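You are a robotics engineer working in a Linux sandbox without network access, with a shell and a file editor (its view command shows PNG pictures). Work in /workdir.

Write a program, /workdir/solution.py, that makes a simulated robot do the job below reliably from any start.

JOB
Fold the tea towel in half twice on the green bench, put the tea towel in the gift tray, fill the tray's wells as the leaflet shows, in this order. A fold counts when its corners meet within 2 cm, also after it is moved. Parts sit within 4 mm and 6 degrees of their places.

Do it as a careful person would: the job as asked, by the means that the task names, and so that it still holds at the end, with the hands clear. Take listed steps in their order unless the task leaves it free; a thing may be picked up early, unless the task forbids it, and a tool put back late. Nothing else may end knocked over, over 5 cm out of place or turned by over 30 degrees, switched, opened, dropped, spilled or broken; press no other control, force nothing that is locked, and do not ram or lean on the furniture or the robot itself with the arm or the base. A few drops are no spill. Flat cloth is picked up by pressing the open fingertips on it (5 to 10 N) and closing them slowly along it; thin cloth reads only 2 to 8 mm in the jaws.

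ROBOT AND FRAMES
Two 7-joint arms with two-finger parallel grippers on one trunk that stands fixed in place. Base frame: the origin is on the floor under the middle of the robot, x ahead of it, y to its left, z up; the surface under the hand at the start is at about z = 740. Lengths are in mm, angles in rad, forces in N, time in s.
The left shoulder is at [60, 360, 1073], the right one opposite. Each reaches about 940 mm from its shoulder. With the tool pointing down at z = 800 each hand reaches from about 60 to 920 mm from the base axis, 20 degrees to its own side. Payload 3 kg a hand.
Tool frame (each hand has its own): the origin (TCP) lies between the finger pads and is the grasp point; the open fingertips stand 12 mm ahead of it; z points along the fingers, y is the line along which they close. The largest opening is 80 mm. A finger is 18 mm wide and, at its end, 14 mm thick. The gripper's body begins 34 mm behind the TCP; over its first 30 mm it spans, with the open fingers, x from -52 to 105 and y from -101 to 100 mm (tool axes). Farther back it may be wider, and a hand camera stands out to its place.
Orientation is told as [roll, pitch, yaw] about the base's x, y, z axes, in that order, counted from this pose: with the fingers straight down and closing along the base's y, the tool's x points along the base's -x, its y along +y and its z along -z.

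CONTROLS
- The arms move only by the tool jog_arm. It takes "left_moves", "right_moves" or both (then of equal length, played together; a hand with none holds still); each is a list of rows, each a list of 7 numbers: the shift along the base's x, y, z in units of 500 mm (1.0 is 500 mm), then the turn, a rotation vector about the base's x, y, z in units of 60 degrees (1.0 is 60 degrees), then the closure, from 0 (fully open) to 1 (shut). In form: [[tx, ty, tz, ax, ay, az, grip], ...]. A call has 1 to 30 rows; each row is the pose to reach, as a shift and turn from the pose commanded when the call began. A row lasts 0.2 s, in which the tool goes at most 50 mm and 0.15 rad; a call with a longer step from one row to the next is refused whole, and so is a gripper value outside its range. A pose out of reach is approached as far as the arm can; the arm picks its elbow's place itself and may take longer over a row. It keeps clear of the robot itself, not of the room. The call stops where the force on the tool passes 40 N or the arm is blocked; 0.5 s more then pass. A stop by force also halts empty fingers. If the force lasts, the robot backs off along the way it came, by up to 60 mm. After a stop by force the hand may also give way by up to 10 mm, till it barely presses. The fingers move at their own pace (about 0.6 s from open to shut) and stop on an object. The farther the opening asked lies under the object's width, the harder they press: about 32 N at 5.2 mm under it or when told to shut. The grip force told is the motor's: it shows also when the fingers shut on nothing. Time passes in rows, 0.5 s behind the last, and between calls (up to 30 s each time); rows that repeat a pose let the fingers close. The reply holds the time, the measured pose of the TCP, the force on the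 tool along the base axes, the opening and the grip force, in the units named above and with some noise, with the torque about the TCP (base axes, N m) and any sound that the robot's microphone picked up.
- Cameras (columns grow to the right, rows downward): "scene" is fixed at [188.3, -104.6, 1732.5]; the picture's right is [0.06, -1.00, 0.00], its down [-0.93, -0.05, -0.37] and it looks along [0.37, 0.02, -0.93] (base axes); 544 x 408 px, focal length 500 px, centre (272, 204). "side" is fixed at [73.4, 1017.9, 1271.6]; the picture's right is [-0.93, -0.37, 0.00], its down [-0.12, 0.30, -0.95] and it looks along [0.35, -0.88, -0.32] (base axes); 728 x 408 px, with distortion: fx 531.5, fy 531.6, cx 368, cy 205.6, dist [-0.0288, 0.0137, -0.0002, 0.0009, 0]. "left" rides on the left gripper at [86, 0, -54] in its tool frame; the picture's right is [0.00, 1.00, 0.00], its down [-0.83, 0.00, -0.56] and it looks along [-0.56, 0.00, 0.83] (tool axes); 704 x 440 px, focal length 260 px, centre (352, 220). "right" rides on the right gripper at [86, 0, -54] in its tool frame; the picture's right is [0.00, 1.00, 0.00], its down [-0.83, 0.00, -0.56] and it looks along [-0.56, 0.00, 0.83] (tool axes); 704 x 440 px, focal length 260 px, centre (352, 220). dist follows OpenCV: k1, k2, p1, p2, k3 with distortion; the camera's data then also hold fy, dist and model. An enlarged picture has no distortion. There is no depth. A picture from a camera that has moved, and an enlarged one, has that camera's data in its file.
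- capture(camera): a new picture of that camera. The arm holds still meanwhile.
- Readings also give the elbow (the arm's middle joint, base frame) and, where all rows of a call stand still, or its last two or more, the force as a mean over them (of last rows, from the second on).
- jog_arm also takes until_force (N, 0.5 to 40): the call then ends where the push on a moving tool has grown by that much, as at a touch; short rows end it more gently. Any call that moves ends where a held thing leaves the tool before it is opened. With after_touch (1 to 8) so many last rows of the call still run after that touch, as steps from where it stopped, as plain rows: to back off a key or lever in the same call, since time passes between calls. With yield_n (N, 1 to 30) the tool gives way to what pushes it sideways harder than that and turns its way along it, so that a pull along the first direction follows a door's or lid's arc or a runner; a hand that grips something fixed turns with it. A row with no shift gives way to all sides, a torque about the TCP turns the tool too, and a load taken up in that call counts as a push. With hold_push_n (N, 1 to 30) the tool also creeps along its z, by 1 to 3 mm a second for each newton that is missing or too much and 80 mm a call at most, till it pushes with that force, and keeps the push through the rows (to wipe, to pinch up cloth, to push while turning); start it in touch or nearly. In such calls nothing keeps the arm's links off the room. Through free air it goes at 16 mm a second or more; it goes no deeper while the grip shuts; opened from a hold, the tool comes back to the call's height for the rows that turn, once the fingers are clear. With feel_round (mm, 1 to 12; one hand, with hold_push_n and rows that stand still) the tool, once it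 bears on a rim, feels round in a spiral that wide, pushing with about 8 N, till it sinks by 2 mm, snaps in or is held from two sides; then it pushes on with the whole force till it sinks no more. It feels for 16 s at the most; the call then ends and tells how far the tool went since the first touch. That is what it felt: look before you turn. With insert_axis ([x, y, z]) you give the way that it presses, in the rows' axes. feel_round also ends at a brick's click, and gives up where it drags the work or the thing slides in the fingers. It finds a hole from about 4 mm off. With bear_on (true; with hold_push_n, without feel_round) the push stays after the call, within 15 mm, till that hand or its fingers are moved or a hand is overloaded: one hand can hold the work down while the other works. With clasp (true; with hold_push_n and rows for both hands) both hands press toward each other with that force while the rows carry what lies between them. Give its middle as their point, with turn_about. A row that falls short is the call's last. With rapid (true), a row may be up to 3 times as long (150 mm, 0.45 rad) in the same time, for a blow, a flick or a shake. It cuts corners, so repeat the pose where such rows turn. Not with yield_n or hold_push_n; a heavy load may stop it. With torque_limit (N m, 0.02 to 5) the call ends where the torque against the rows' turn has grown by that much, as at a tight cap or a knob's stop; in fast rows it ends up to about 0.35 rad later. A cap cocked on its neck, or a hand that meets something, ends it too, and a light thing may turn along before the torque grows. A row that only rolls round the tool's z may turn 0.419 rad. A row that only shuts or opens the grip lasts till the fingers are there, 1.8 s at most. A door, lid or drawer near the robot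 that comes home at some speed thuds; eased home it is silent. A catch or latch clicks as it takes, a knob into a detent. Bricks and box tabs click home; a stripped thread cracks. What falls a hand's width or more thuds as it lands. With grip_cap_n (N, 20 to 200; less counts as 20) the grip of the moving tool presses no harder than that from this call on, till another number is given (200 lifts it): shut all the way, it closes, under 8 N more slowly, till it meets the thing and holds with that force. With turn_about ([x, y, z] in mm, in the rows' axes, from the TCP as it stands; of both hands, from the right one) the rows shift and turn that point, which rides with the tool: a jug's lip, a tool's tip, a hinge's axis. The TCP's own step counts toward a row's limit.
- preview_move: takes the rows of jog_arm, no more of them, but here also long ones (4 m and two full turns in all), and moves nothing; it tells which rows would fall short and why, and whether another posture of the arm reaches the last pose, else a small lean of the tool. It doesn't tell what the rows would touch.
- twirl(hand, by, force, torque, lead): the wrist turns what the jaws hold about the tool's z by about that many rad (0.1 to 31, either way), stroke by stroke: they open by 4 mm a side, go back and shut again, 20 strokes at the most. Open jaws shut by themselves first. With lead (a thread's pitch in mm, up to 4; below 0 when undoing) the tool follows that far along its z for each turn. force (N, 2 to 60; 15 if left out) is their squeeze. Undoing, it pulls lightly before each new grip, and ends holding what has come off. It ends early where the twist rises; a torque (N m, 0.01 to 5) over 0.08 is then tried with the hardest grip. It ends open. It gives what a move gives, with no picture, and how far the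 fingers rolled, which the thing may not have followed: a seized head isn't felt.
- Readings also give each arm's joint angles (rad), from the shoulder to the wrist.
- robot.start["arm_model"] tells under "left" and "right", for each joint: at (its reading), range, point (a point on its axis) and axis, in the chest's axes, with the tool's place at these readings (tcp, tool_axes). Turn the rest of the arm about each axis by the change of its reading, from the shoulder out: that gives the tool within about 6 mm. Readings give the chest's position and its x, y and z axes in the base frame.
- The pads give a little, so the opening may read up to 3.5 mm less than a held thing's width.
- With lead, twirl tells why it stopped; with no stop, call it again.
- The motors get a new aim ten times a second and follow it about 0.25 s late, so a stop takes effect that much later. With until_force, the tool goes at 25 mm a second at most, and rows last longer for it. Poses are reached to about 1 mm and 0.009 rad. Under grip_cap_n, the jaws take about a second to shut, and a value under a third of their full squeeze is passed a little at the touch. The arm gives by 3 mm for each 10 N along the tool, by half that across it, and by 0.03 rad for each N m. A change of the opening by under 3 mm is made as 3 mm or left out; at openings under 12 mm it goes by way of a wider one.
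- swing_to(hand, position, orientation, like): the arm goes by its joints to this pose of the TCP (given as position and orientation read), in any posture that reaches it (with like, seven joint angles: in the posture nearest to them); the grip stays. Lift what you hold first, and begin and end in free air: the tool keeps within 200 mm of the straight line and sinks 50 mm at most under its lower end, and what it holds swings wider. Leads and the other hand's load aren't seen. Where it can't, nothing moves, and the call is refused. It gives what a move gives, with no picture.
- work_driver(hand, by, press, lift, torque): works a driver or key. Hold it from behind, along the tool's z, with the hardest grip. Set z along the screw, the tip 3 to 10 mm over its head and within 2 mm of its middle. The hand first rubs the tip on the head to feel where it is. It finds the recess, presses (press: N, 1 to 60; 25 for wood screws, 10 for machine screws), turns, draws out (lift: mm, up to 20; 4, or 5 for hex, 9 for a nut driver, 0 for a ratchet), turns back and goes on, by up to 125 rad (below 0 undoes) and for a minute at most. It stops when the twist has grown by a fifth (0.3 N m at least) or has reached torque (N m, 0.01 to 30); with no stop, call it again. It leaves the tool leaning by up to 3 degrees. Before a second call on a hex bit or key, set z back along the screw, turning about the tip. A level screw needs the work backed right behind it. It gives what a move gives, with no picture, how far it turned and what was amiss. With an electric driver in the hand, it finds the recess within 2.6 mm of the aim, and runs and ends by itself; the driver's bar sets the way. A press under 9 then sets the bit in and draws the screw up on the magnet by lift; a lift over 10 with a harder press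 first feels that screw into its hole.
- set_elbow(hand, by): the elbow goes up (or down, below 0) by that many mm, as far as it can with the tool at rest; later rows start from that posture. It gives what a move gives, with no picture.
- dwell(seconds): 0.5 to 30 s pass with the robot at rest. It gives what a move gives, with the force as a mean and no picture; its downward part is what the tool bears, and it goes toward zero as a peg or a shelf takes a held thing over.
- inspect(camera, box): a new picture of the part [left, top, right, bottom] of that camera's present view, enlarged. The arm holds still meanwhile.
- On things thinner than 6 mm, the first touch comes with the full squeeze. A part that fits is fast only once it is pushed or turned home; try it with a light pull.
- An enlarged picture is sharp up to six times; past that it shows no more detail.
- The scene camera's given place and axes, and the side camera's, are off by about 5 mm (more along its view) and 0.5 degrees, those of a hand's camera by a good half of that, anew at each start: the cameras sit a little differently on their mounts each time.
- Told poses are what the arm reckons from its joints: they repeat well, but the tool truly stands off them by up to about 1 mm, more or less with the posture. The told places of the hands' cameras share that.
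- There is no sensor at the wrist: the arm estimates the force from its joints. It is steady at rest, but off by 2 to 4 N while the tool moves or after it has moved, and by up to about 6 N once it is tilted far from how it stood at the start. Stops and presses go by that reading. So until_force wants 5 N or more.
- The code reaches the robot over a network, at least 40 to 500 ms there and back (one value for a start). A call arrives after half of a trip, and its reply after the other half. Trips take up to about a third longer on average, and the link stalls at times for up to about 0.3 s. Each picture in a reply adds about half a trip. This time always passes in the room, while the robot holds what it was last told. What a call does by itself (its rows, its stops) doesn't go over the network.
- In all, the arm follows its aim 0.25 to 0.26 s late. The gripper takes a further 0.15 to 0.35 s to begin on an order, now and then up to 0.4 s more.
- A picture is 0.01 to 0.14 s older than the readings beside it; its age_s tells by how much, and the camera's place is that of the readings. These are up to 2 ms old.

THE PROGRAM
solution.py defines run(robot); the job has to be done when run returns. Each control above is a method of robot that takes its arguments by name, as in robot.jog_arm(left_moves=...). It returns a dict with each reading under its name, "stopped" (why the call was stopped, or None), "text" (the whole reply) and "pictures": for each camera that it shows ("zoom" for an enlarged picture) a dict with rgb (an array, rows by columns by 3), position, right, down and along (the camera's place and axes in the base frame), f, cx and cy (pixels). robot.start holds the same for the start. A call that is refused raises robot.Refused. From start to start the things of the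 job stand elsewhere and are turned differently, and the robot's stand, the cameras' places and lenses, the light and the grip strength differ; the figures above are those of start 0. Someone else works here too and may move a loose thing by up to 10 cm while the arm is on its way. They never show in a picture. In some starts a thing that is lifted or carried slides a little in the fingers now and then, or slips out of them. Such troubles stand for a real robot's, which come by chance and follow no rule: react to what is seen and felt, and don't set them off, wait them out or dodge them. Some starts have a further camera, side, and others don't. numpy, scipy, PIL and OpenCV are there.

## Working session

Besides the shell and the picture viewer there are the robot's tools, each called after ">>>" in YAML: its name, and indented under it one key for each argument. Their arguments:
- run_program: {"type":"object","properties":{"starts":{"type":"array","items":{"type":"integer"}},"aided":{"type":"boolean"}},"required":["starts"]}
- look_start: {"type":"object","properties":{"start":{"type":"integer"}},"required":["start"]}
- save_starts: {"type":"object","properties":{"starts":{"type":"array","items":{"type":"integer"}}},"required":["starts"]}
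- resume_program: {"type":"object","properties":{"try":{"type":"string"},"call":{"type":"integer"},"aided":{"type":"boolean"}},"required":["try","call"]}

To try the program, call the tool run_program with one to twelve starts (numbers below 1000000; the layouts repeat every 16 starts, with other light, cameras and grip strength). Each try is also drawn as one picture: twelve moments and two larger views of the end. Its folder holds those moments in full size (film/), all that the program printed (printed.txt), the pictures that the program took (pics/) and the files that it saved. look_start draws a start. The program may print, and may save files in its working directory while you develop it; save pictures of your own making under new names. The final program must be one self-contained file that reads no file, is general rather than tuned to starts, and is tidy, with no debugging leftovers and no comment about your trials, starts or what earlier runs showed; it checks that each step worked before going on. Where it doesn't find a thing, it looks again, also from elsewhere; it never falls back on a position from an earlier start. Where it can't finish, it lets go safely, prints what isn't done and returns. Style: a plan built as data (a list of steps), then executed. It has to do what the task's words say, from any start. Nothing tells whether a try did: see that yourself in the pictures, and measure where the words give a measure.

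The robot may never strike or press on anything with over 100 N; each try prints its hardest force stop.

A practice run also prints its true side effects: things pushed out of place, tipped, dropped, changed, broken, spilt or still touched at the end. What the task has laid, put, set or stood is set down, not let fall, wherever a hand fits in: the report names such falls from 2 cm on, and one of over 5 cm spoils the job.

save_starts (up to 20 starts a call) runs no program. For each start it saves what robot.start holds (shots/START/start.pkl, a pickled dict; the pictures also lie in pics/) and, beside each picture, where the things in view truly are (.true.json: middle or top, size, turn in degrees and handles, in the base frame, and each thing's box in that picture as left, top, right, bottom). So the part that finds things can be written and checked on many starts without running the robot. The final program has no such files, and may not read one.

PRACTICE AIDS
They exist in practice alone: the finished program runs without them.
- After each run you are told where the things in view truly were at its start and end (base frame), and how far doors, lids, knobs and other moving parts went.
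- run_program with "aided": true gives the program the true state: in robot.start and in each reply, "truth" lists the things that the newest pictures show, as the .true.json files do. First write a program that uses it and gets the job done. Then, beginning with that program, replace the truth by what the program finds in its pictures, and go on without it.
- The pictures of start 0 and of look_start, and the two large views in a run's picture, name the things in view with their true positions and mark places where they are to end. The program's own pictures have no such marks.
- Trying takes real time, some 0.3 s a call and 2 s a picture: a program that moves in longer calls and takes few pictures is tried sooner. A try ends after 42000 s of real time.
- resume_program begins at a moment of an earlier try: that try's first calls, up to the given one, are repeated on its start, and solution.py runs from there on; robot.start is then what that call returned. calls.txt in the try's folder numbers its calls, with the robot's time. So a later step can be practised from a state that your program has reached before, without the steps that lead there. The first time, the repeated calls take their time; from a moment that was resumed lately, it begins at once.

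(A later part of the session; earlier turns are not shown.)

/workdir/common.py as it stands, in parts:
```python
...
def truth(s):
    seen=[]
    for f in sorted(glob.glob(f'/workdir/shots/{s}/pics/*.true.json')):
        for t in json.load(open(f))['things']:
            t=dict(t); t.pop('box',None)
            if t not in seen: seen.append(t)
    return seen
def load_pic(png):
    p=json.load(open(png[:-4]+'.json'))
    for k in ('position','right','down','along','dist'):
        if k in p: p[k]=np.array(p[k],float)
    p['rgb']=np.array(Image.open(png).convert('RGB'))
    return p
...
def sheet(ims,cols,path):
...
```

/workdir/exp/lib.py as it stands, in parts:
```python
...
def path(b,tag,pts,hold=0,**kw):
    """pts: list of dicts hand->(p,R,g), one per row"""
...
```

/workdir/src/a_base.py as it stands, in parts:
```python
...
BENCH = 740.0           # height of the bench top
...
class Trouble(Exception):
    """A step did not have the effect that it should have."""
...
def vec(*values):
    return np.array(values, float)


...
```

>>> run_program:
  starts: [1,2,3,4,5,7,9,10,11,12,14,15]
  aided: true

```text
start 1: the program ran to its end; ended at 31 s after 22 calls; force stops 0; side effects: none; picture: runs/019_start1/film.png
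truly, at the start (base frame, mm): tea towel middle [582.0, 227.0, 761.0], its own corners [[524.0, 174.0, 741.0], [620.0, 85.0, 760.0], [581.0, 300.0, 741.0], [516.0, 327.0, 741.0]], 23% lying open; green bench top [695.0, 50.0, 740.0], turned 90.0 degrees; gift tray top [500.0, -193.0, 744.0], turned 90.0 degrees; copper cup middle [716.0, -289.0, 770.0], turned -160.0 degrees; copper cup middle [691.0, -25.0, 770.0], turned 61.0 degrees; tea tin middle [722.0, -112.0, 775.0], turned 131.0 degrees; pocket flask middle [613.0, 61.0, 820.0], turned 61.0 degrees; gift tray middle [500.0, -230.0, 757.0], turned -90.0 degrees
truly, at the end (base frame, mm): tea towel middle [582.0, 227.0, 761.0], its own corners [[524.0, 174.0, 741.0], [620.0, 85.0, 760.0], [581.0, 300.0, 741.0], [516.0, 327.0, 741.0]], 23% lying open; green bench top [695.0, 50.0, 740.0], turned 90.0 degrees; gift tray top [500.0, -193.0, 744.0], turned 90.0 degrees; copper cup middle [716.0, -289.0, 770.0], turned -160.0 degrees; copper cup middle [691.0, -25.0, 770.0], turned 61.0 degrees; tea tin middle [722.0, -112.0, 775.0], turned 131.0 degrees; pocket flask middle [613.0, 61.0, 820.0], turned 61.0 degrees; gift tray middle [500.0, -230.0, 757.0], turned -90.0 degrees

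start 2: the program ran to its end; ended at 39 s after 22 calls; force stops 0; side effects: none; picture: runs/019_start2/film.png
truly, at the start (base frame, mm): tea towel middle [666.0, 248.0, 759.0], its own corners [[600.0, 189.0, 741.0], [662.0, 140.0, 741.0], [646.0, 372.0, 741.0], [665.0, 402.0, 741.0]], 25% lying open; green bench top [795.0, 50.0, 740.0], turned 90.0 degrees; gift tray top [600.0, -193.0, 744.0], turned 90.0 degrees; copper cup middle [806.0, -86.0, 770.0], turned -12.0 degrees; copper cup middle [777.0, 85.0, 770.0], turned -46.0 degrees; tea tin middle [791.0, -182.0, 775.0], turned -96.0 degrees; pocket flask middle [907.0, -266.0, 820.0], turned -160.0 degrees; gift tray middle [600.0, -230.0, 757.0], turned -90.0 degrees
truly, at the end (base frame, mm): tea towel middle [666.0, 248.0, 759.0], its own corners [[600.0, 189.0, 741.0], [662.0, 140.0, 741.0], [646.0, 372.0, 741.0], [665.0, 402.0, 741.0]], 25% lying open; green bench top [795.0, 50.0, 740.0], turned 90.0 degrees; gift tray top [600.0, -193.0, 744.0], turned 90.0 degrees; copper cup middle [806.0, -86.0, 770.0], turned -12.0 degrees; copper cup middle [777.0, 85.0, 770.0], turned -46.0 degrees; tea tin middle [791.0, -182.0, 775.0], turned -96.0 degrees; pocket flask middle [907.0, -266.0, 820.0], turned -160.0 degrees; gift tray middle [600.0, -230.0, 757.0], turned -90.0 degrees; gift leaflet middle [1038.0, 76.0, 873.0], turned -91.0 degrees

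start 3: the program ran to its end; ended at 42 s after 22 calls; force stops 0; side effects: none; picture: runs/019_start3/film.png
truly, at the start (base frame, mm): tea towel middle [570.0, 185.0, 756.0], its own corners [[531.0, 103.0, 741.0], [623.0, 82.0, 741.0], [521.0, 299.0, 741.0], [490.0, 235.0, 743.0]], 27% lying open; green bench top [795.0, 0.0, 740.0], turned 90.0 degrees; gift tray top [600.0, -243.0, 744.0], turned 90.0 degrees; copper cup middle [926.0, -311.0, 770.0], turned -48.0 degrees; copper cup middle [694.0, -3.0, 770.0], turned 41.0 degrees; tea tin middle [827.0, -456.0, 775.0], turned 28.0 degrees; pocket flask middle [841.0, -196.0, 820.0], turned 140.0 degrees; gift tray middle [600.0, -280.0, 757.0], turned -90.0 degrees
truly, at the end (base frame, mm): tea towel middle [570.0, 185.0, 756.0], its own corners [[531.0, 103.0, 741.0], [623.0, 82.0, 741.0], [521.0, 299.0, 741.0], [490.0, 235.0, 743.0]], 27% lying open; green bench top [795.0, 0.0, 740.0], turned 90.0 degrees; gift tray top [600.0, -243.0, 744.0], turned 90.0 degrees; copper cup middle [926.0, -311.0, 770.0], turned -48.0 degrees; copper cup middle [694.0, -3.0, 770.0], turned 41.0 degrees; tea tin middle [827.0, -456.0, 775.0], turned 28.0 degrees; pocket flask middle [841.0, -196.0, 820.0], turned 140.0 degrees; gift tray middle [600.0, -280.0, 757.0], turned -90.0 degrees; gift leaflet middle [1015.0, -8.0, 873.0], turned -87.0 degrees

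start 4: the program ran to its end; ended at 39 s after 22 calls; force stops 0; side effects: none; picture: runs/019_start4/film.png
truly, at the start (base frame, mm): tea towel middle [423.0, 206.0, 757.0], its own corners [[384.0, 123.0, 741.0], [470.0, 92.0, 741.0], [375.0, 312.0, 741.0], [327.0, 231.0, 748.0]], 29% lying open; green bench top [595.0, 50.0, 740.0], turned 90.0 degrees; gift tray top [400.0, -193.0, 744.0], turned 90.0 degrees; copper cup middle [655.0, -164.0, 770.0], turned 138.0 degrees; copper cup middle [638.0, 12.0, 770.0], turned -98.0 degrees; tea tin middle [488.0, -7.0, 775.0], turned 15.0 degrees; pocket flask middle [666.0, -290.0, 820.0], turned -115.0 degrees; gift tray middle [400.0, -230.0, 757.0], turned -90.0 degrees; large mug box middle [890.0, -390.0, 840.0], turned -88.0 degrees; gift leaflet middle [842.0, -62.0, 873.0], turned -93.0 degrees; large mug box middle [890.0, -500.0, 840.0], turned -91.0 degrees
truly, at the end (base frame, mm): tea towel middle [423.0, 206.0, 757.0], its own corners [[384.0, 123.0, 741.0], [470.0, 92.0, 741.0], [375.0, 312.0, 741.0], [327.0, 231.0, 748.0]], 29% lying open; green bench top [595.0, 50.0, 740.0], turned 90.0 degrees; gift tray top [400.0, -193.0, 744.0], turned 90.0 degrees; copper cup middle [655.0, -164.0, 770.0], turned 138.0 degrees; copper cup middle [638.0, 12.0, 770.0], turned -98.0 degrees; tea tin middle [488.0, -7.0, 775.0], turned 15.0 degrees; pocket flask middle [666.0, -290.0, 820.0], turned -115.0 degrees; gift tray middle [400.0, -230.0, 757.0], turned -90.0 degrees

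start 5: the program ran to its end; ended at 39 s after 22 calls; force stops 0; side effects: none; picture: runs/019_start5/film.png
truly, at the start (base frame, mm): tea towel middle [630.0, 260.0, 760.0], its own corners [[572.0, 206.0, 741.0], [625.0, 151.0, 745.0], [634.0, 377.0, 741.0], [561.0, 389.0, 741.0]], 26% lying open; green bench top [745.0, 0.0, 740.0], turned 90.0 degrees; gift tray top [550.0, -243.0, 744.0], turned 90.0 degrees; copper cup middle [668.0, 50.0, 770.0], turned -118.0 degrees; copper cup middle [748.0, -81.0, 770.0], turned 30.0 degrees; tea tin middle [806.0, 41.0, 775.0], turned -99.0 degrees; pocket flask middle [802.0, -286.0, 820.0], turned 8.0 degrees; gift tray middle [550.0, -280.0, 757.0], turned -90.0 degrees
truly, at the end (base frame, mm): tea towel middle [630.0, 260.0, 760.0], its own corners [[572.0, 206.0, 741.0], [625.0, 151.0, 745.0], [634.0, 377.0, 741.0], [561.0, 389.0, 741.0]], 26% lying open; green bench top [745.0, 0.0, 740.0], turned 90.0 degrees; gift tray top [550.0, -243.0, 744.0], turned 90.0 degrees; copper cup middle [668.0, 50.0, 770.0], turned -118.0 degrees; copper cup middle [748.0, -81.0, 770.0], turned 30.0 degrees; tea tin middle [806.0, 41.0, 775.0], turned -99.0 degrees; pocket flask middle [802.0, -286.0, 820.0], turned 8.0 degrees; gift tray middle [550.0, -280.0, 757.0], turned -90.0 degrees

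start 7: the program ran to its end; ended at 37 s after 22 calls; force stops 0; side effects: none; picture: runs/019_start7/film.png
truly, at the start (base frame, mm): tea towel middle [551.0, 345.0, 758.0], its own corners [[474.0, 295.0, 741.0], [547.0, 245.0, 741.0], [571.0, 462.0, 741.0], [491.0, 441.0, 748.0]], 27% lying open; green bench top [645.0, 100.0, 740.0], turned 90.0 degrees; gift tray top [450.0, -143.0, 744.0], turned 90.0 degrees; copper cup middle [656.0, -19.0, 770.0], turned 32.0 degrees; copper cup middle [499.0, 68.0, 770.0], turned -149.0 degrees; tea tin middle [680.0, -127.0, 775.0], turned 78.0 degrees; pocket flask middle [647.0, -230.0, 820.0], turned -120.0 degrees; gift tray middle [450.0, -180.0, 757.0], turned -90.0 degrees; large mug box middle [940.0, -340.0, 840.0], turned -88.0 degrees; gift leaflet middle [871.0, 71.0, 873.0], turned -81.0 degrees; large mug box middle [940.0, -450.0, 840.0], turned -91.0 degrees
truly, at the end (base frame, mm): tea towel middle [551.0, 345.0, 758.0], its own corners [[474.0, 295.0, 741.0], [547.0, 245.0, 741.0], [571.0, 462.0, 741.0], [491.0, 441.0, 748.0]], 27% lying open; green bench top [645.0, 100.0, 740.0], turned 90.0 degrees; gift tray top [450.0, -143.0, 744.0], turned 90.0 degrees; copper cup middle [656.0, -19.0, 770.0], turned 32.0 degrees; copper cup middle [499.0, 68.0, 770.0], turned -149.0 degrees; tea tin middle [680.0, -127.0, 775.0], turned 78.0 degrees; pocket flask middle [647.0, -230.0, 820.0], turned -120.0 degrees; gift tray middle [450.0, -180.0, 757.0], turned -90.0 degrees; gift leaflet middle [871.0, 71.0, 873.0], turned -81.0 degrees

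start 9: the program ran to its end; ended at 33 s after 22 calls; force stops 0; side effects: none; picture: runs/019_start9/film.png
truly, at the start (base frame, mm): tea towel middle [618.0, 42.0, 757.0], its own corners [[529.0, 1.0, 741.0], [578.0, -72.0, 741.0], [660.0, 151.0, 741.0], [642.0, 190.0, 741.0]], 26% lying open; green bench top [795.0, -100.0, 740.0], turned 90.0 degrees; gift tray top [600.0, -343.0, 744.0], turned 90.0 degrees; copper cup middle [803.0, -202.0, 770.0], turned -45.0 degrees; copper cup middle [733.0, -113.0, 770.0], turned -43.0 degrees; tea tin middle [883.0, -505.0, 775.0], turned 59.0 degrees; pocket flask middle [805.0, -439.0, 820.0], turned 115.0 degrees; gift tray middle [600.0, -380.0, 757.0], turned -90.0 degrees
truly, at the end (base frame, mm): tea towel middle [618.0, 42.0, 757.0], its own corners [[529.0, 1.0, 741.0], [578.0, -72.0, 741.0], [660.0, 151.0, 741.0], [642.0, 190.0, 741.0]], 26% lying open; green bench top [795.0, -100.0, 740.0], turned 90.0 degrees; gift tray top [600.0, -343.0, 744.0], turned 90.0 degrees; copper cup middle [803.0, -202.0, 770.0], turned -45.0 degrees; copper cup middle [733.0, -113.0, 770.0], turned -43.0 degrees; tea tin middle [883.0, -505.0, 775.0], turned 59.0 degrees; pocket flask middle [805.0, -439.0, 820.0], turned 115.0 degrees; gift tray middle [600.0, -380.0, 757.0], turned -90.0 degrees

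start 10: the program ran to its end; ended at 32 s after 22 calls; force stops 0; side effects: none; picture: runs/019_start10/film.png
truly, at the start (base frame, mm): tea towel middle [442.0, 311.0, 760.0], its own corners [[369.0, 253.0, 741.0], [430.0, 189.0, 743.0], [471.0, 426.0, 741.0], [377.0, 399.0, 741.0]], 25% lying open; green bench top [645.0, 100.0, 740.0], turned 90.0 degrees; gift tray top [450.0, -143.0, 744.0], turned 90.0 degrees; copper cup middle [710.0, -24.0, 770.0], turned 68.0 degrees; copper cup middle [703.0, -132.0, 770.0], turned 119.0 degrees; tea tin middle [498.0, 55.0, 775.0], turned 158.0 degrees; pocket flask middle [541.0, 152.0, 820.0], turned -77.0 degrees; gift tray middle [450.0, -180.0, 757.0], turned -90.0 degrees; gift leaflet middle [871.0, 0.0, 873.0], turned -91.0 degrees; large mug box middle [940.0, -340.0, 840.0], turned -88.0 degrees
truly, at the end (base frame, mm): tea towel middle [442.0, 311.0, 760.0], its own corners [[369.0, 253.0, 741.0], [430.0, 189.0, 743.0], [471.0, 426.0, 741.0], [377.0, 399.0, 741.0]], 25% lying open; green bench top [645.0, 100.0, 740.0], turned 90.0 degrees; gift tray top [450.0, -143.0, 744.0], turned 90.0 degrees; copper cup middle [710.0, -24.0, 770.0], turned 68.0 degrees; copper cup middle [703.0, -132.0, 770.0], turned 119.0 degrees; tea tin middle [498.0, 55.0, 775.0], turned 158.0 degrees; pocket flask middle [541.0, 152.0, 820.0], turned -77.0 degrees; gift tray middle [450.0, -180.0, 757.0], turned -90.0 degrees

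start 11: the program ran to its end; ended at 34 s after 22 calls; force stops 0; side effects: none; picture: runs/019_start11/film.png
truly, at the start (base frame, mm): tea towel middle [606.0, 225.0, 758.0], its own corners [[545.0, 158.0, 741.0], [632.0, 135.0, 741.0], [597.0, 332.0, 741.0], [502.0, 306.0, 742.0]], 28% lying open; green bench top [795.0, -50.0, 740.0], turned 90.0 degrees; gift tray top [600.0, -293.0, 744.0], turned 90.0 degrees; copper cup middle [757.0, -24.0, 770.0], turned 55.0 degrees; copper cup middle [896.0, -395.0, 770.0], turned 104.0 degrees; tea tin middle [797.0, -207.0, 775.0], turned 108.0 degrees; pocket flask middle [798.0, -325.0, 820.0], turned 95.0 degrees; gift tray middle [600.0, -330.0, 757.0], turned -90.0 degrees; gift leaflet middle [957.0, -23.0, 873.0], turned -89.0 degrees
truly, at the end (base frame, mm): tea towel middle [606.0, 225.0, 758.0], its own corners [[545.0, 158.0, 741.0], [632.0, 135.0, 741.0], [597.0, 332.0, 741.0], [502.0, 306.0, 742.0]], 28% lying open; green bench top [795.0, -50.0, 740.0], turned 90.0 degrees; gift tray top [600.0, -293.0, 744.0], turned 90.0 degrees; copper cup middle [757.0, -24.0, 770.0], turned 55.0 degrees; copper cup middle [896.0, -395.0, 770.0], turned 104.0 degrees; tea tin middle [797.0, -207.0, 775.0], turned 108.0 degrees; pocket flask middle [798.0, -325.0, 820.0], turned 95.0 degrees; gift leaflet middle [957.0, -23.0, 873.0], turned -89.0 degrees; gift tray middle [600.0, -330.0, 757.0], turned -90.0 degrees

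start 12: the program ran to its end; ended at 32 s after 22 calls; force stops 0; side effects: none; picture: runs/019_start12/film.png
truly, at the start (base frame, mm): tea towel middle [414.0, 227.0, 755.0], its own corners [[376.0, 155.0, 741.0], [448.0, 114.0, 745.0], [373.0, 339.0, 741.0], [305.0, 349.0, 741.0]], 30% lying open; green bench top [645.0, 0.0, 740.0], turned 90.0 degrees; gift tray top [450.0, -243.0, 744.0], turned 90.0 degrees; copper cup middle [716.0, -53.0, 770.0], turned -96.0 degrees; copper cup middle [708.0, -138.0, 770.0], turned 49.0 degrees; tea tin middle [730.0, -265.0, 775.0], turned 8.0 degrees; pocket flask middle [619.0, -82.0, 820.0], turned 153.0 degrees; gift tray middle [450.0, -280.0, 757.0], turned -90.0 degrees; gift leaflet middle [900.0, -50.0, 873.0], turned -90.0 degrees; large mug box middle [940.0, -440.0, 840.0], turned -88.0 degrees
truly, at the end (base frame, mm): tea towel middle [414.0, 227.0, 755.0], its own corners [[376.0, 155.0, 741.0], [448.0, 114.0, 745.0], [373.0, 339.0, 741.0], [305.0, 349.0, 741.0]], 30% lying open; green bench top [645.0, 0.0, 740.0], turned 90.0 degrees; gift tray top [450.0, -243.0, 744.0], turned 90.0 degrees; copper cup middle [716.0, -53.0, 770.0], turned -96.0 degrees; copper cup middle [708.0, -138.0, 770.0], turned 49.0 degrees; tea tin middle [730.0, -265.0, 775.0], turned 8.0 degrees; pocket flask middle [619.0, -82.0, 820.0], turned 153.0 degrees; gift tray middle [450.0, -280.0, 757.0], turned -90.0 degrees

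start 14: the program ran to its end; ended at 36 s after 22 calls; force stops 0; side effects: none; picture: runs/019_start14/film.png
truly, at the start (base frame, mm): tea towel middle [537.0, 359.0, 759.0], its own corners [[463.0, 283.0, 741.0], [571.0, 268.0, 741.0], [516.0, 459.0, 744.0], [419.0, 412.0, 741.0]], 31% lying open; green bench top [745.0, 100.0, 740.0], turned 90.0 degrees; gift tray top [550.0, -143.0, 744.0], turned 90.0 degrees; copper cup middle [615.0, 73.0, 770.0], turned -106.0 degrees; copper cup middle [794.0, 39.0, 770.0], turned -26.0 degrees; tea tin middle [756.0, -54.0, 775.0], turned 26.0 degrees; pocket flask middle [774.0, -317.0, 820.0], turned 109.0 degrees; gift tray middle [550.0, -180.0, 757.0], turned -90.0 degrees
truly, at the end (base frame, mm): tea towel middle [537.0, 359.0, 759.0], its own corners [[463.0, 283.0, 741.0], [571.0, 268.0, 741.0], [516.0, 459.0, 744.0], [419.0, 412.0, 741.0]], 31% lying open; green bench top [745.0, 100.0, 740.0], turned 90.0 degrees; gift tray top [550.0, -143.0, 744.0], turned 90.0 degrees; copper cup middle [615.0, 73.0, 770.0], turned -106.0 degrees; copper cup middle [794.0, 39.0, 770.0], turned -26.0 degrees; tea tin middle [756.0, -54.0, 775.0], turned 26.0 degrees; pocket flask middle [774.0, -317.0, 820.0], turned 109.0 degrees; gift tray middle [550.0, -180.0, 757.0], turned -90.0 degrees; gift leaflet middle [976.0, 71.0, 873.0], turned -87.0 degrees

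start 15: the program ran to its end; ended at 36 s after 22 calls; force stops 0; side effects: none; picture: runs/019_start15/film.png
truly, at the start (base frame, mm): tea towel middle [606.0, 340.0, 758.0], its own corners [[534.0, 269.0, 741.0], [620.0, 225.0, 742.0], [624.0, 463.0, 741.0], [576.0, 510.0, 741.0]], 26% lying open; green bench top [695.0, 100.0, 740.0], turned 90.0 degrees; gift tray top [500.0, -143.0, 744.0], turned 90.0 degrees; copper cup middle [704.0, -74.0, 770.0], turned -81.0 degrees; copper cup middle [662.0, 34.0, 770.0], turned -51.0 degrees; tea tin middle [755.0, -294.0, 775.0], turned 1.0 degrees; pocket flask middle [725.0, -218.0, 820.0], turned -85.0 degrees; gift tray middle [500.0, -180.0, 757.0], turned -90.0 degrees
truly, at the end (base frame, mm): tea towel middle [606.0, 340.0, 758.0], its own corners [[534.0, 269.0, 741.0], [620.0, 225.0, 742.0], [624.0, 463.0, 741.0], [576.0, 510.0, 741.0]], 26% lying open; green bench top [695.0, 100.0, 740.0], turned 90.0 degrees; gift tray top [500.0, -143.0, 744.0], turned 90.0 degrees; copper cup middle [704.0, -74.0, 770.0], turned -81.0 degrees; copper cup middle [662.0, 34.0, 770.0], turned -51.0 degrees; tea tin middle [755.0, -294.0, 775.0], turned 1.0 degrees; pocket flask middle [725.0, -218.0, 820.0], turned -85.0 degrees; gift tray middle [500.0, -180.0, 757.0], turned -90.0 degrees
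```

```bash
cd /workdir; ls runs/019_start2 runs/019_start2/pics | tr '\n' ' '
```

```text
runs/019_start2: calls.txt film film.png pics printed.txt solution.py  runs/019_start2/pics: 000_left.json 000_left.png 000_right.json 000_right.png 000_scene.json 000_scene.png 000_side.json 000_side.png 002_left.json 002_left.png 003_right.json 003_right.png 006_right.json 006_right.png 008_right.json 008_right.png 011_right.json 011_right.png 013_right.json 013_right.png 016_right.json 016_right.png 018_right.json 018_right.png 022_left.json 022_left.png 025_left.json 025_left.png 027_left.json 027_left.png 
```

```bash
cd /workdir && cat runs/019_start2/pics/002_left.json; echo; python - <<'EOF'
from common import *
ims=[]
for s in [1, 2, 3, 4, 5, 7, 9, 10, 11, 12, 14, 15]:
    fs=sorted(glob.glob(f'runs/019_start{s}/pics/*.png'))
    f=[f for f in fs if 'left' in f][1]
    p=load_pic(f); im=cv2.GaussianBlur(p['rgb'],(0,0),1).astype(float)
    r,g,b=im[...,0],im[...,1],im[...,2]
    m=(g>1.12*r)&(g>1.08*b)
    med=np.median(im[m],0)
    L=np.log(im+4)
    a=(L[...,1]-L[...,0]); c=(L[...,1]-L[...,2])
    print(s,med.round(),m.mean().round(2),np.percentile(a[m],[2,50,98]).round(2),np.percentile(c[m],[2,50,98]).round(2))
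    ims.append(cv2.resize(p['rgb'],None,fx=.55,fy=.55,interpolation=cv2.INTER_AREA))
sheet(ims,4,'v/a.png')
EOF
```

```text
{"position": [289.9, 451.0, 1214.3], "right": [0.0033, 1.0, 0.0002], "down": [0.8874, -0.0031, 0.4609], "along": [0.4609, -0.0014, -0.8874], "f": 260.5, "cx": 352.0, "cy": 220.0, "age_s": 0.019}
1 [107. 125.  90.] 0.29 [0.12 0.15 0.16] [0.28 0.31 0.33]
2 [ 92. 109.  88.] 0.23 [0.13 0.16 0.19] [0.19 0.22 0.24]
3 [100. 123. 101.] 0.22 [0.14 0.2  0.23] [0.16 0.2  0.22]
4 [72. 92. 76.] 0.39 [0.15 0.24 0.26] [0.13 0.19 0.22]
5 [122. 148. 111.] 0.26 [0.14 0.18 0.2 ] [0.25 0.28 0.3 ]
7 [103. 128. 102.] 0.35 [0.15 0.21 0.23] [0.19 0.22 0.24]
9 [ 82. 101.  80.] 0.22 [0.15 0.2  0.22] [0.19 0.22 0.24]
10 [ 97. 121.  99.] 0.34 [0.15 0.21 0.23] [0.16 0.2  0.22]
11 [ 89. 114.  94.] 0.21 [0.15 0.23 0.25] [0.13 0.18 0.21]
12 [109. 127.  96.] 0.3 [0.12 0.15 0.16] [0.25 0.27 0.29]
14 [128. 152. 117.] 0.26 [0.13 0.16 0.19] [0.21 0.25 0.28]
15 [103. 127. 100.] 0.3 [0.14 0.2  0.22] [0.19 0.23 0.25]
```

View /workdir/v/a.png

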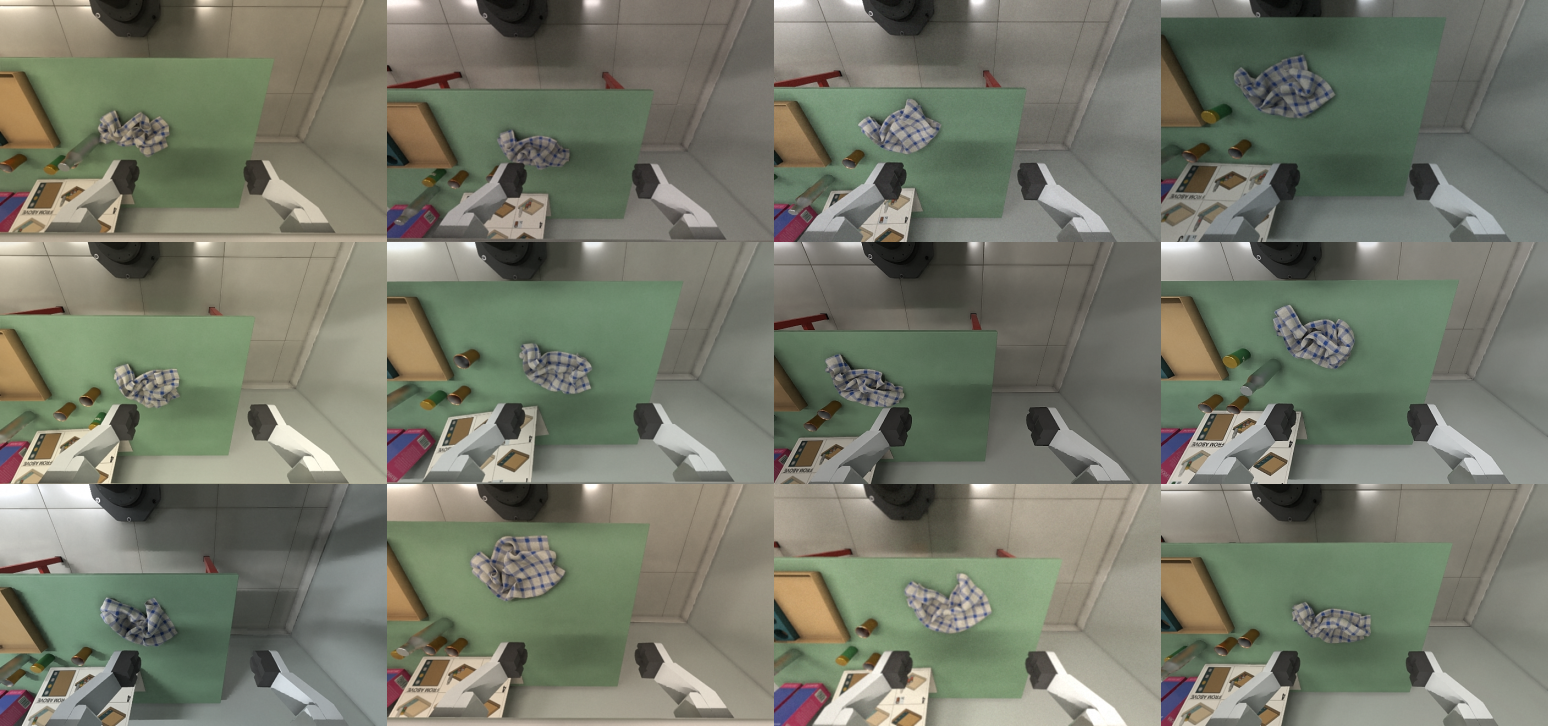

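```bash
cd /workdir && cat > src/b_see.py <<'EOF'


# ---------------------------------------------------------------- pictures

class Picture:
    """A hand camera's picture, with colours measured against the bench's green."""

    def __init__(self, data, opening=80.0, cast=None):
        self.position = np.array(data['position'], float)
        self.axes = np.array([data['right'], data['down'], data['along']], float)
        self.f, self.centre = float(data['f']), vec(data['cx'], data['cy'])
        self.rgb = np.asarray(data['rgb'])[..., :3]
        red, green, blue = np.log(cv2.GaussianBlur(self.rgb.astype(np.float32), (0, 0), 0.7) + 5).T
        self.colours = np.stack([(red + green + blue) / 3, green - (red + blue) / 2, blue - red]).T.copy()
        bench = (np.abs(self.colours[..., 1] - 0.21) < 0.08) & (np.abs(self.colours[..., 2] + 0.05) < 0.25)
        if cast is None or bench.mean() > 0.15:
            cast = np.median(self.colours[bench], axis=0) - vec(0, 0.21, 0) if bench.any() else vec(4.6, 0, 0)
        self.cast = cast
        self.colours -= cast.astype(np.float32)
        rows, columns = np.indices(self.rgb.shape[:2])
        side, low = np.abs(columns - self.centre[0]) / self.f, (rows - self.centre[1]) / self.f
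        fingers = (low > 0.27) & (side > opening / 200 - 0.04) & (side < opening / 200 + 0.8 * low)
        self.clear = (~fingers & (low < 0.78)).astype(np.float32)

    def pixels(self, points):
        seen = (np.asarray(points, float) - self.position) @ self.axes.T
        return self.centre + self.f * seen[..., :2] / np.maximum(seen[..., 2:], 1e-3)

    def on_level(self, pixels, z):
        rays = (np.asarray(pixels, float) - self.centre) / self.f @ self.axes[:2] + self.axes[2]
        return (self.position + rays * (z - self.position[2]) / rays[..., 2:])[..., :2]

    def sample(self, xy, z):
        """Lightness, greenness, blueness and visibility at a 2-d array of places."""
        points = np.concatenate([xy, np.broadcast_to(z, xy.shape[:-1])[..., None]], axis=-1)
        at = np.clip(self.pixels(points) - 0.5, -9999, 9999).astype(np.float32)
        colours = cv2.remap(self.colours, at, None, cv2.INTER_LINEAR)
        return (*colours.transpose(2, 0, 1), cv2.remap(self.clear, at, None, cv2.INTER_LINEAR) > 0.99)


class TopView:
    """A picture redrawn as seen from straight above, on one level."""

    def __init__(self, picture, low, high, z=BENCH + 2, step=2.0):
        self.low, self.step = np.asarray(low, float), step
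        self.xy = np.stack(np.meshgrid(np.arange(low[0], high[0], step),
                                       np.arange(low[1], high[1], step), indexing='ij'), axis=-1)
        self.light, self.green, self.blue, self.seen = picture.sample(self.xy, z)

    def disc(self, radius):
        size = 2 * max(1, round(radius / self.step)) + 1
        return cv2.getStructuringElement(cv2.MORPH_ELLIPSE, (size, size))

    def grow(self, mask, by):
        change = cv2.dilate if by > 0 else cv2.erode
        return change(mask.astype(np.uint8), self.disc(abs(by))) > 0

    def at(self, layer, xy):
        index = np.round((np.asarray(xy) - self.low) / self.step).astype(int)
        index = np.clip(index, 0, np.array(layer.shape) - 1)
        return layer[index[..., 0], index[..., 1]]

    def bench(self):
        return self.seen & (np.abs(self.green - 0.21) < 0.09) & (np.abs(self.blue) < 0.2)

    def towel(self):
        """The largest patch that is not green and is crossed by blue stripes."""
        plain = self.seen & (self.green < 0.105) & (self.blue > -0.4)
        white = ndimage.minimum_filter(np.where(plain, self.blue, 9), round(30 / self.step))
        stripes = plain & (self.blue > 0.06) & (self.blue > white + 0.14) & (white < 0.08)
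        stripes = self.grow(self.grow(stripes, -1), 1)
        woven = self.grow(self.grow(stripes, 28), -12)
        patches, count = ndimage.label(self.grow(self.grow(plain & woven, -2), 2))
        if not count:
            return patches > 0
        best = np.argmax(ndimage.sum(stripes, patches, range(1, count + 1))) + 1
        return ndimage.binary_fill_holes(self.grow(self.grow(patches == best, 4), -4))


def find_bench(pictures):
    """The x of the bench's near edge and the y of its left and right edges."""
    views = [TopView(p, (100, -1000), (1000, 1000), BENCH, 4.0) for p in pictures]
    patches, count = ndimage.label(views[0].grow(np.any([v.bench() for v in views], axis=0), -4))
    if not count:
        raise Trouble('the green bench is not in view')
    top = patches == np.argmax(np.bincount(patches.ravel())[1:]) + 1
    x, y = views[0].xy[:, 0, 0], views[0].xy[0, :, 1]
    near = np.median(x[top.argmax(axis=0)][top.any(axis=0)]) - 4
    front = top[(x > near + 20) & (x < near + 250)]
    return near, np.median(y[::-1][front[:, ::-1].argmax(axis=1)]) + 4, np.median(y[front.argmax(axis=1)]) - 4
EOF
cat > dev.py <<'EOF'
import glob,re,os,sys,json
from common import load_pic, sheet, truth
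import numpy as np, cv2
for f in sorted(glob.glob('/workdir/src/[a-y]_*.py')): exec(compile(open(f).read(),f,'exec'))
def pics(run,name=''):
    return [f for f in sorted(glob.glob(f'/workdir/runs/{run}/pics/*.png')) if name in os.path.basename(f)]
def P(f,opening=80): return Picture(load_pic(f),opening)
def rgb_top(p,v,z=742):
    at=(p.pixels(np.dstack([v.xy,np.full(v.xy.shape[:2],z)]))-0.5).clip(-9999,9999).astype(np.float32)
    return cv2.remap(np.ascontiguousarray(p.rgb),at,None,cv2.INTER_LINEAR)
def outline(im,m,c=(255,0,0)):
    im=np.ascontiguousarray(im); cs,_=cv2.findContours(m.astype(np.uint8),cv2.RETR_LIST,cv2.CHAIN_APPROX_NONE); cv2.drawContours(im,cs,-1,c,1); return im
def mark(im,v,xy,c=(255,255,0),r=3):
    i=(np.asarray(xy)[:2]-v.low)/v.step; cv2.circle(im,(int(round(i[1])),int(round(i[0]))),int(r),c,1)
def up(im,text=''):
    im=np.ascontiguousarray(im[::-1,::-1]); cv2.putText(im,text,(3,14),0,0.45,(255,255,0)); return im
def tr(s,name): return [t for t in truth(s%16) if t['name']==name]
EOF
python - <<'EOF'
from dev import *
ims=[]
for s in [1, 2, 3, 4, 5, 7, 9, 10, 11, 12, 14, 15]:
    r=f'019_start{s}'; pl=P(pics(r,'left')[1]); pr=P(pics(r,'right')[1])
    b=tr(s,'green bench')[0]['top']
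    print(s,np.array(find_bench([pl,pr]))-[b[0]-365,b[1]+640,b[1]-640])
    v=TopView(pl,(b[0]-400,b[1]-150),(b[0]+150,b[1]+600))
    ims.append(up(outline(outline(rgb_top(pl,v),v.towel()),v.seen,(0,0,255)),str(s)))
sheet(ims,4,'v/a.png')
EOF
```

```text
1 [-10.   2.  -6.]
2 [-14.   6.  -2.]
3 [-18.   8.  -8.]
4 [-10.  10.  -2.]
5 [-16.   8.  -8.]
7 [-8.  8.  0.]
9 [-14.   8. -12.]
10 [-12.   8.  -8.]
11 [-14.  14. -18.]
12 [-8.  8. -4.]
14 [-12.  12.  -4.]
15 [-10.   8.  -4.]
```

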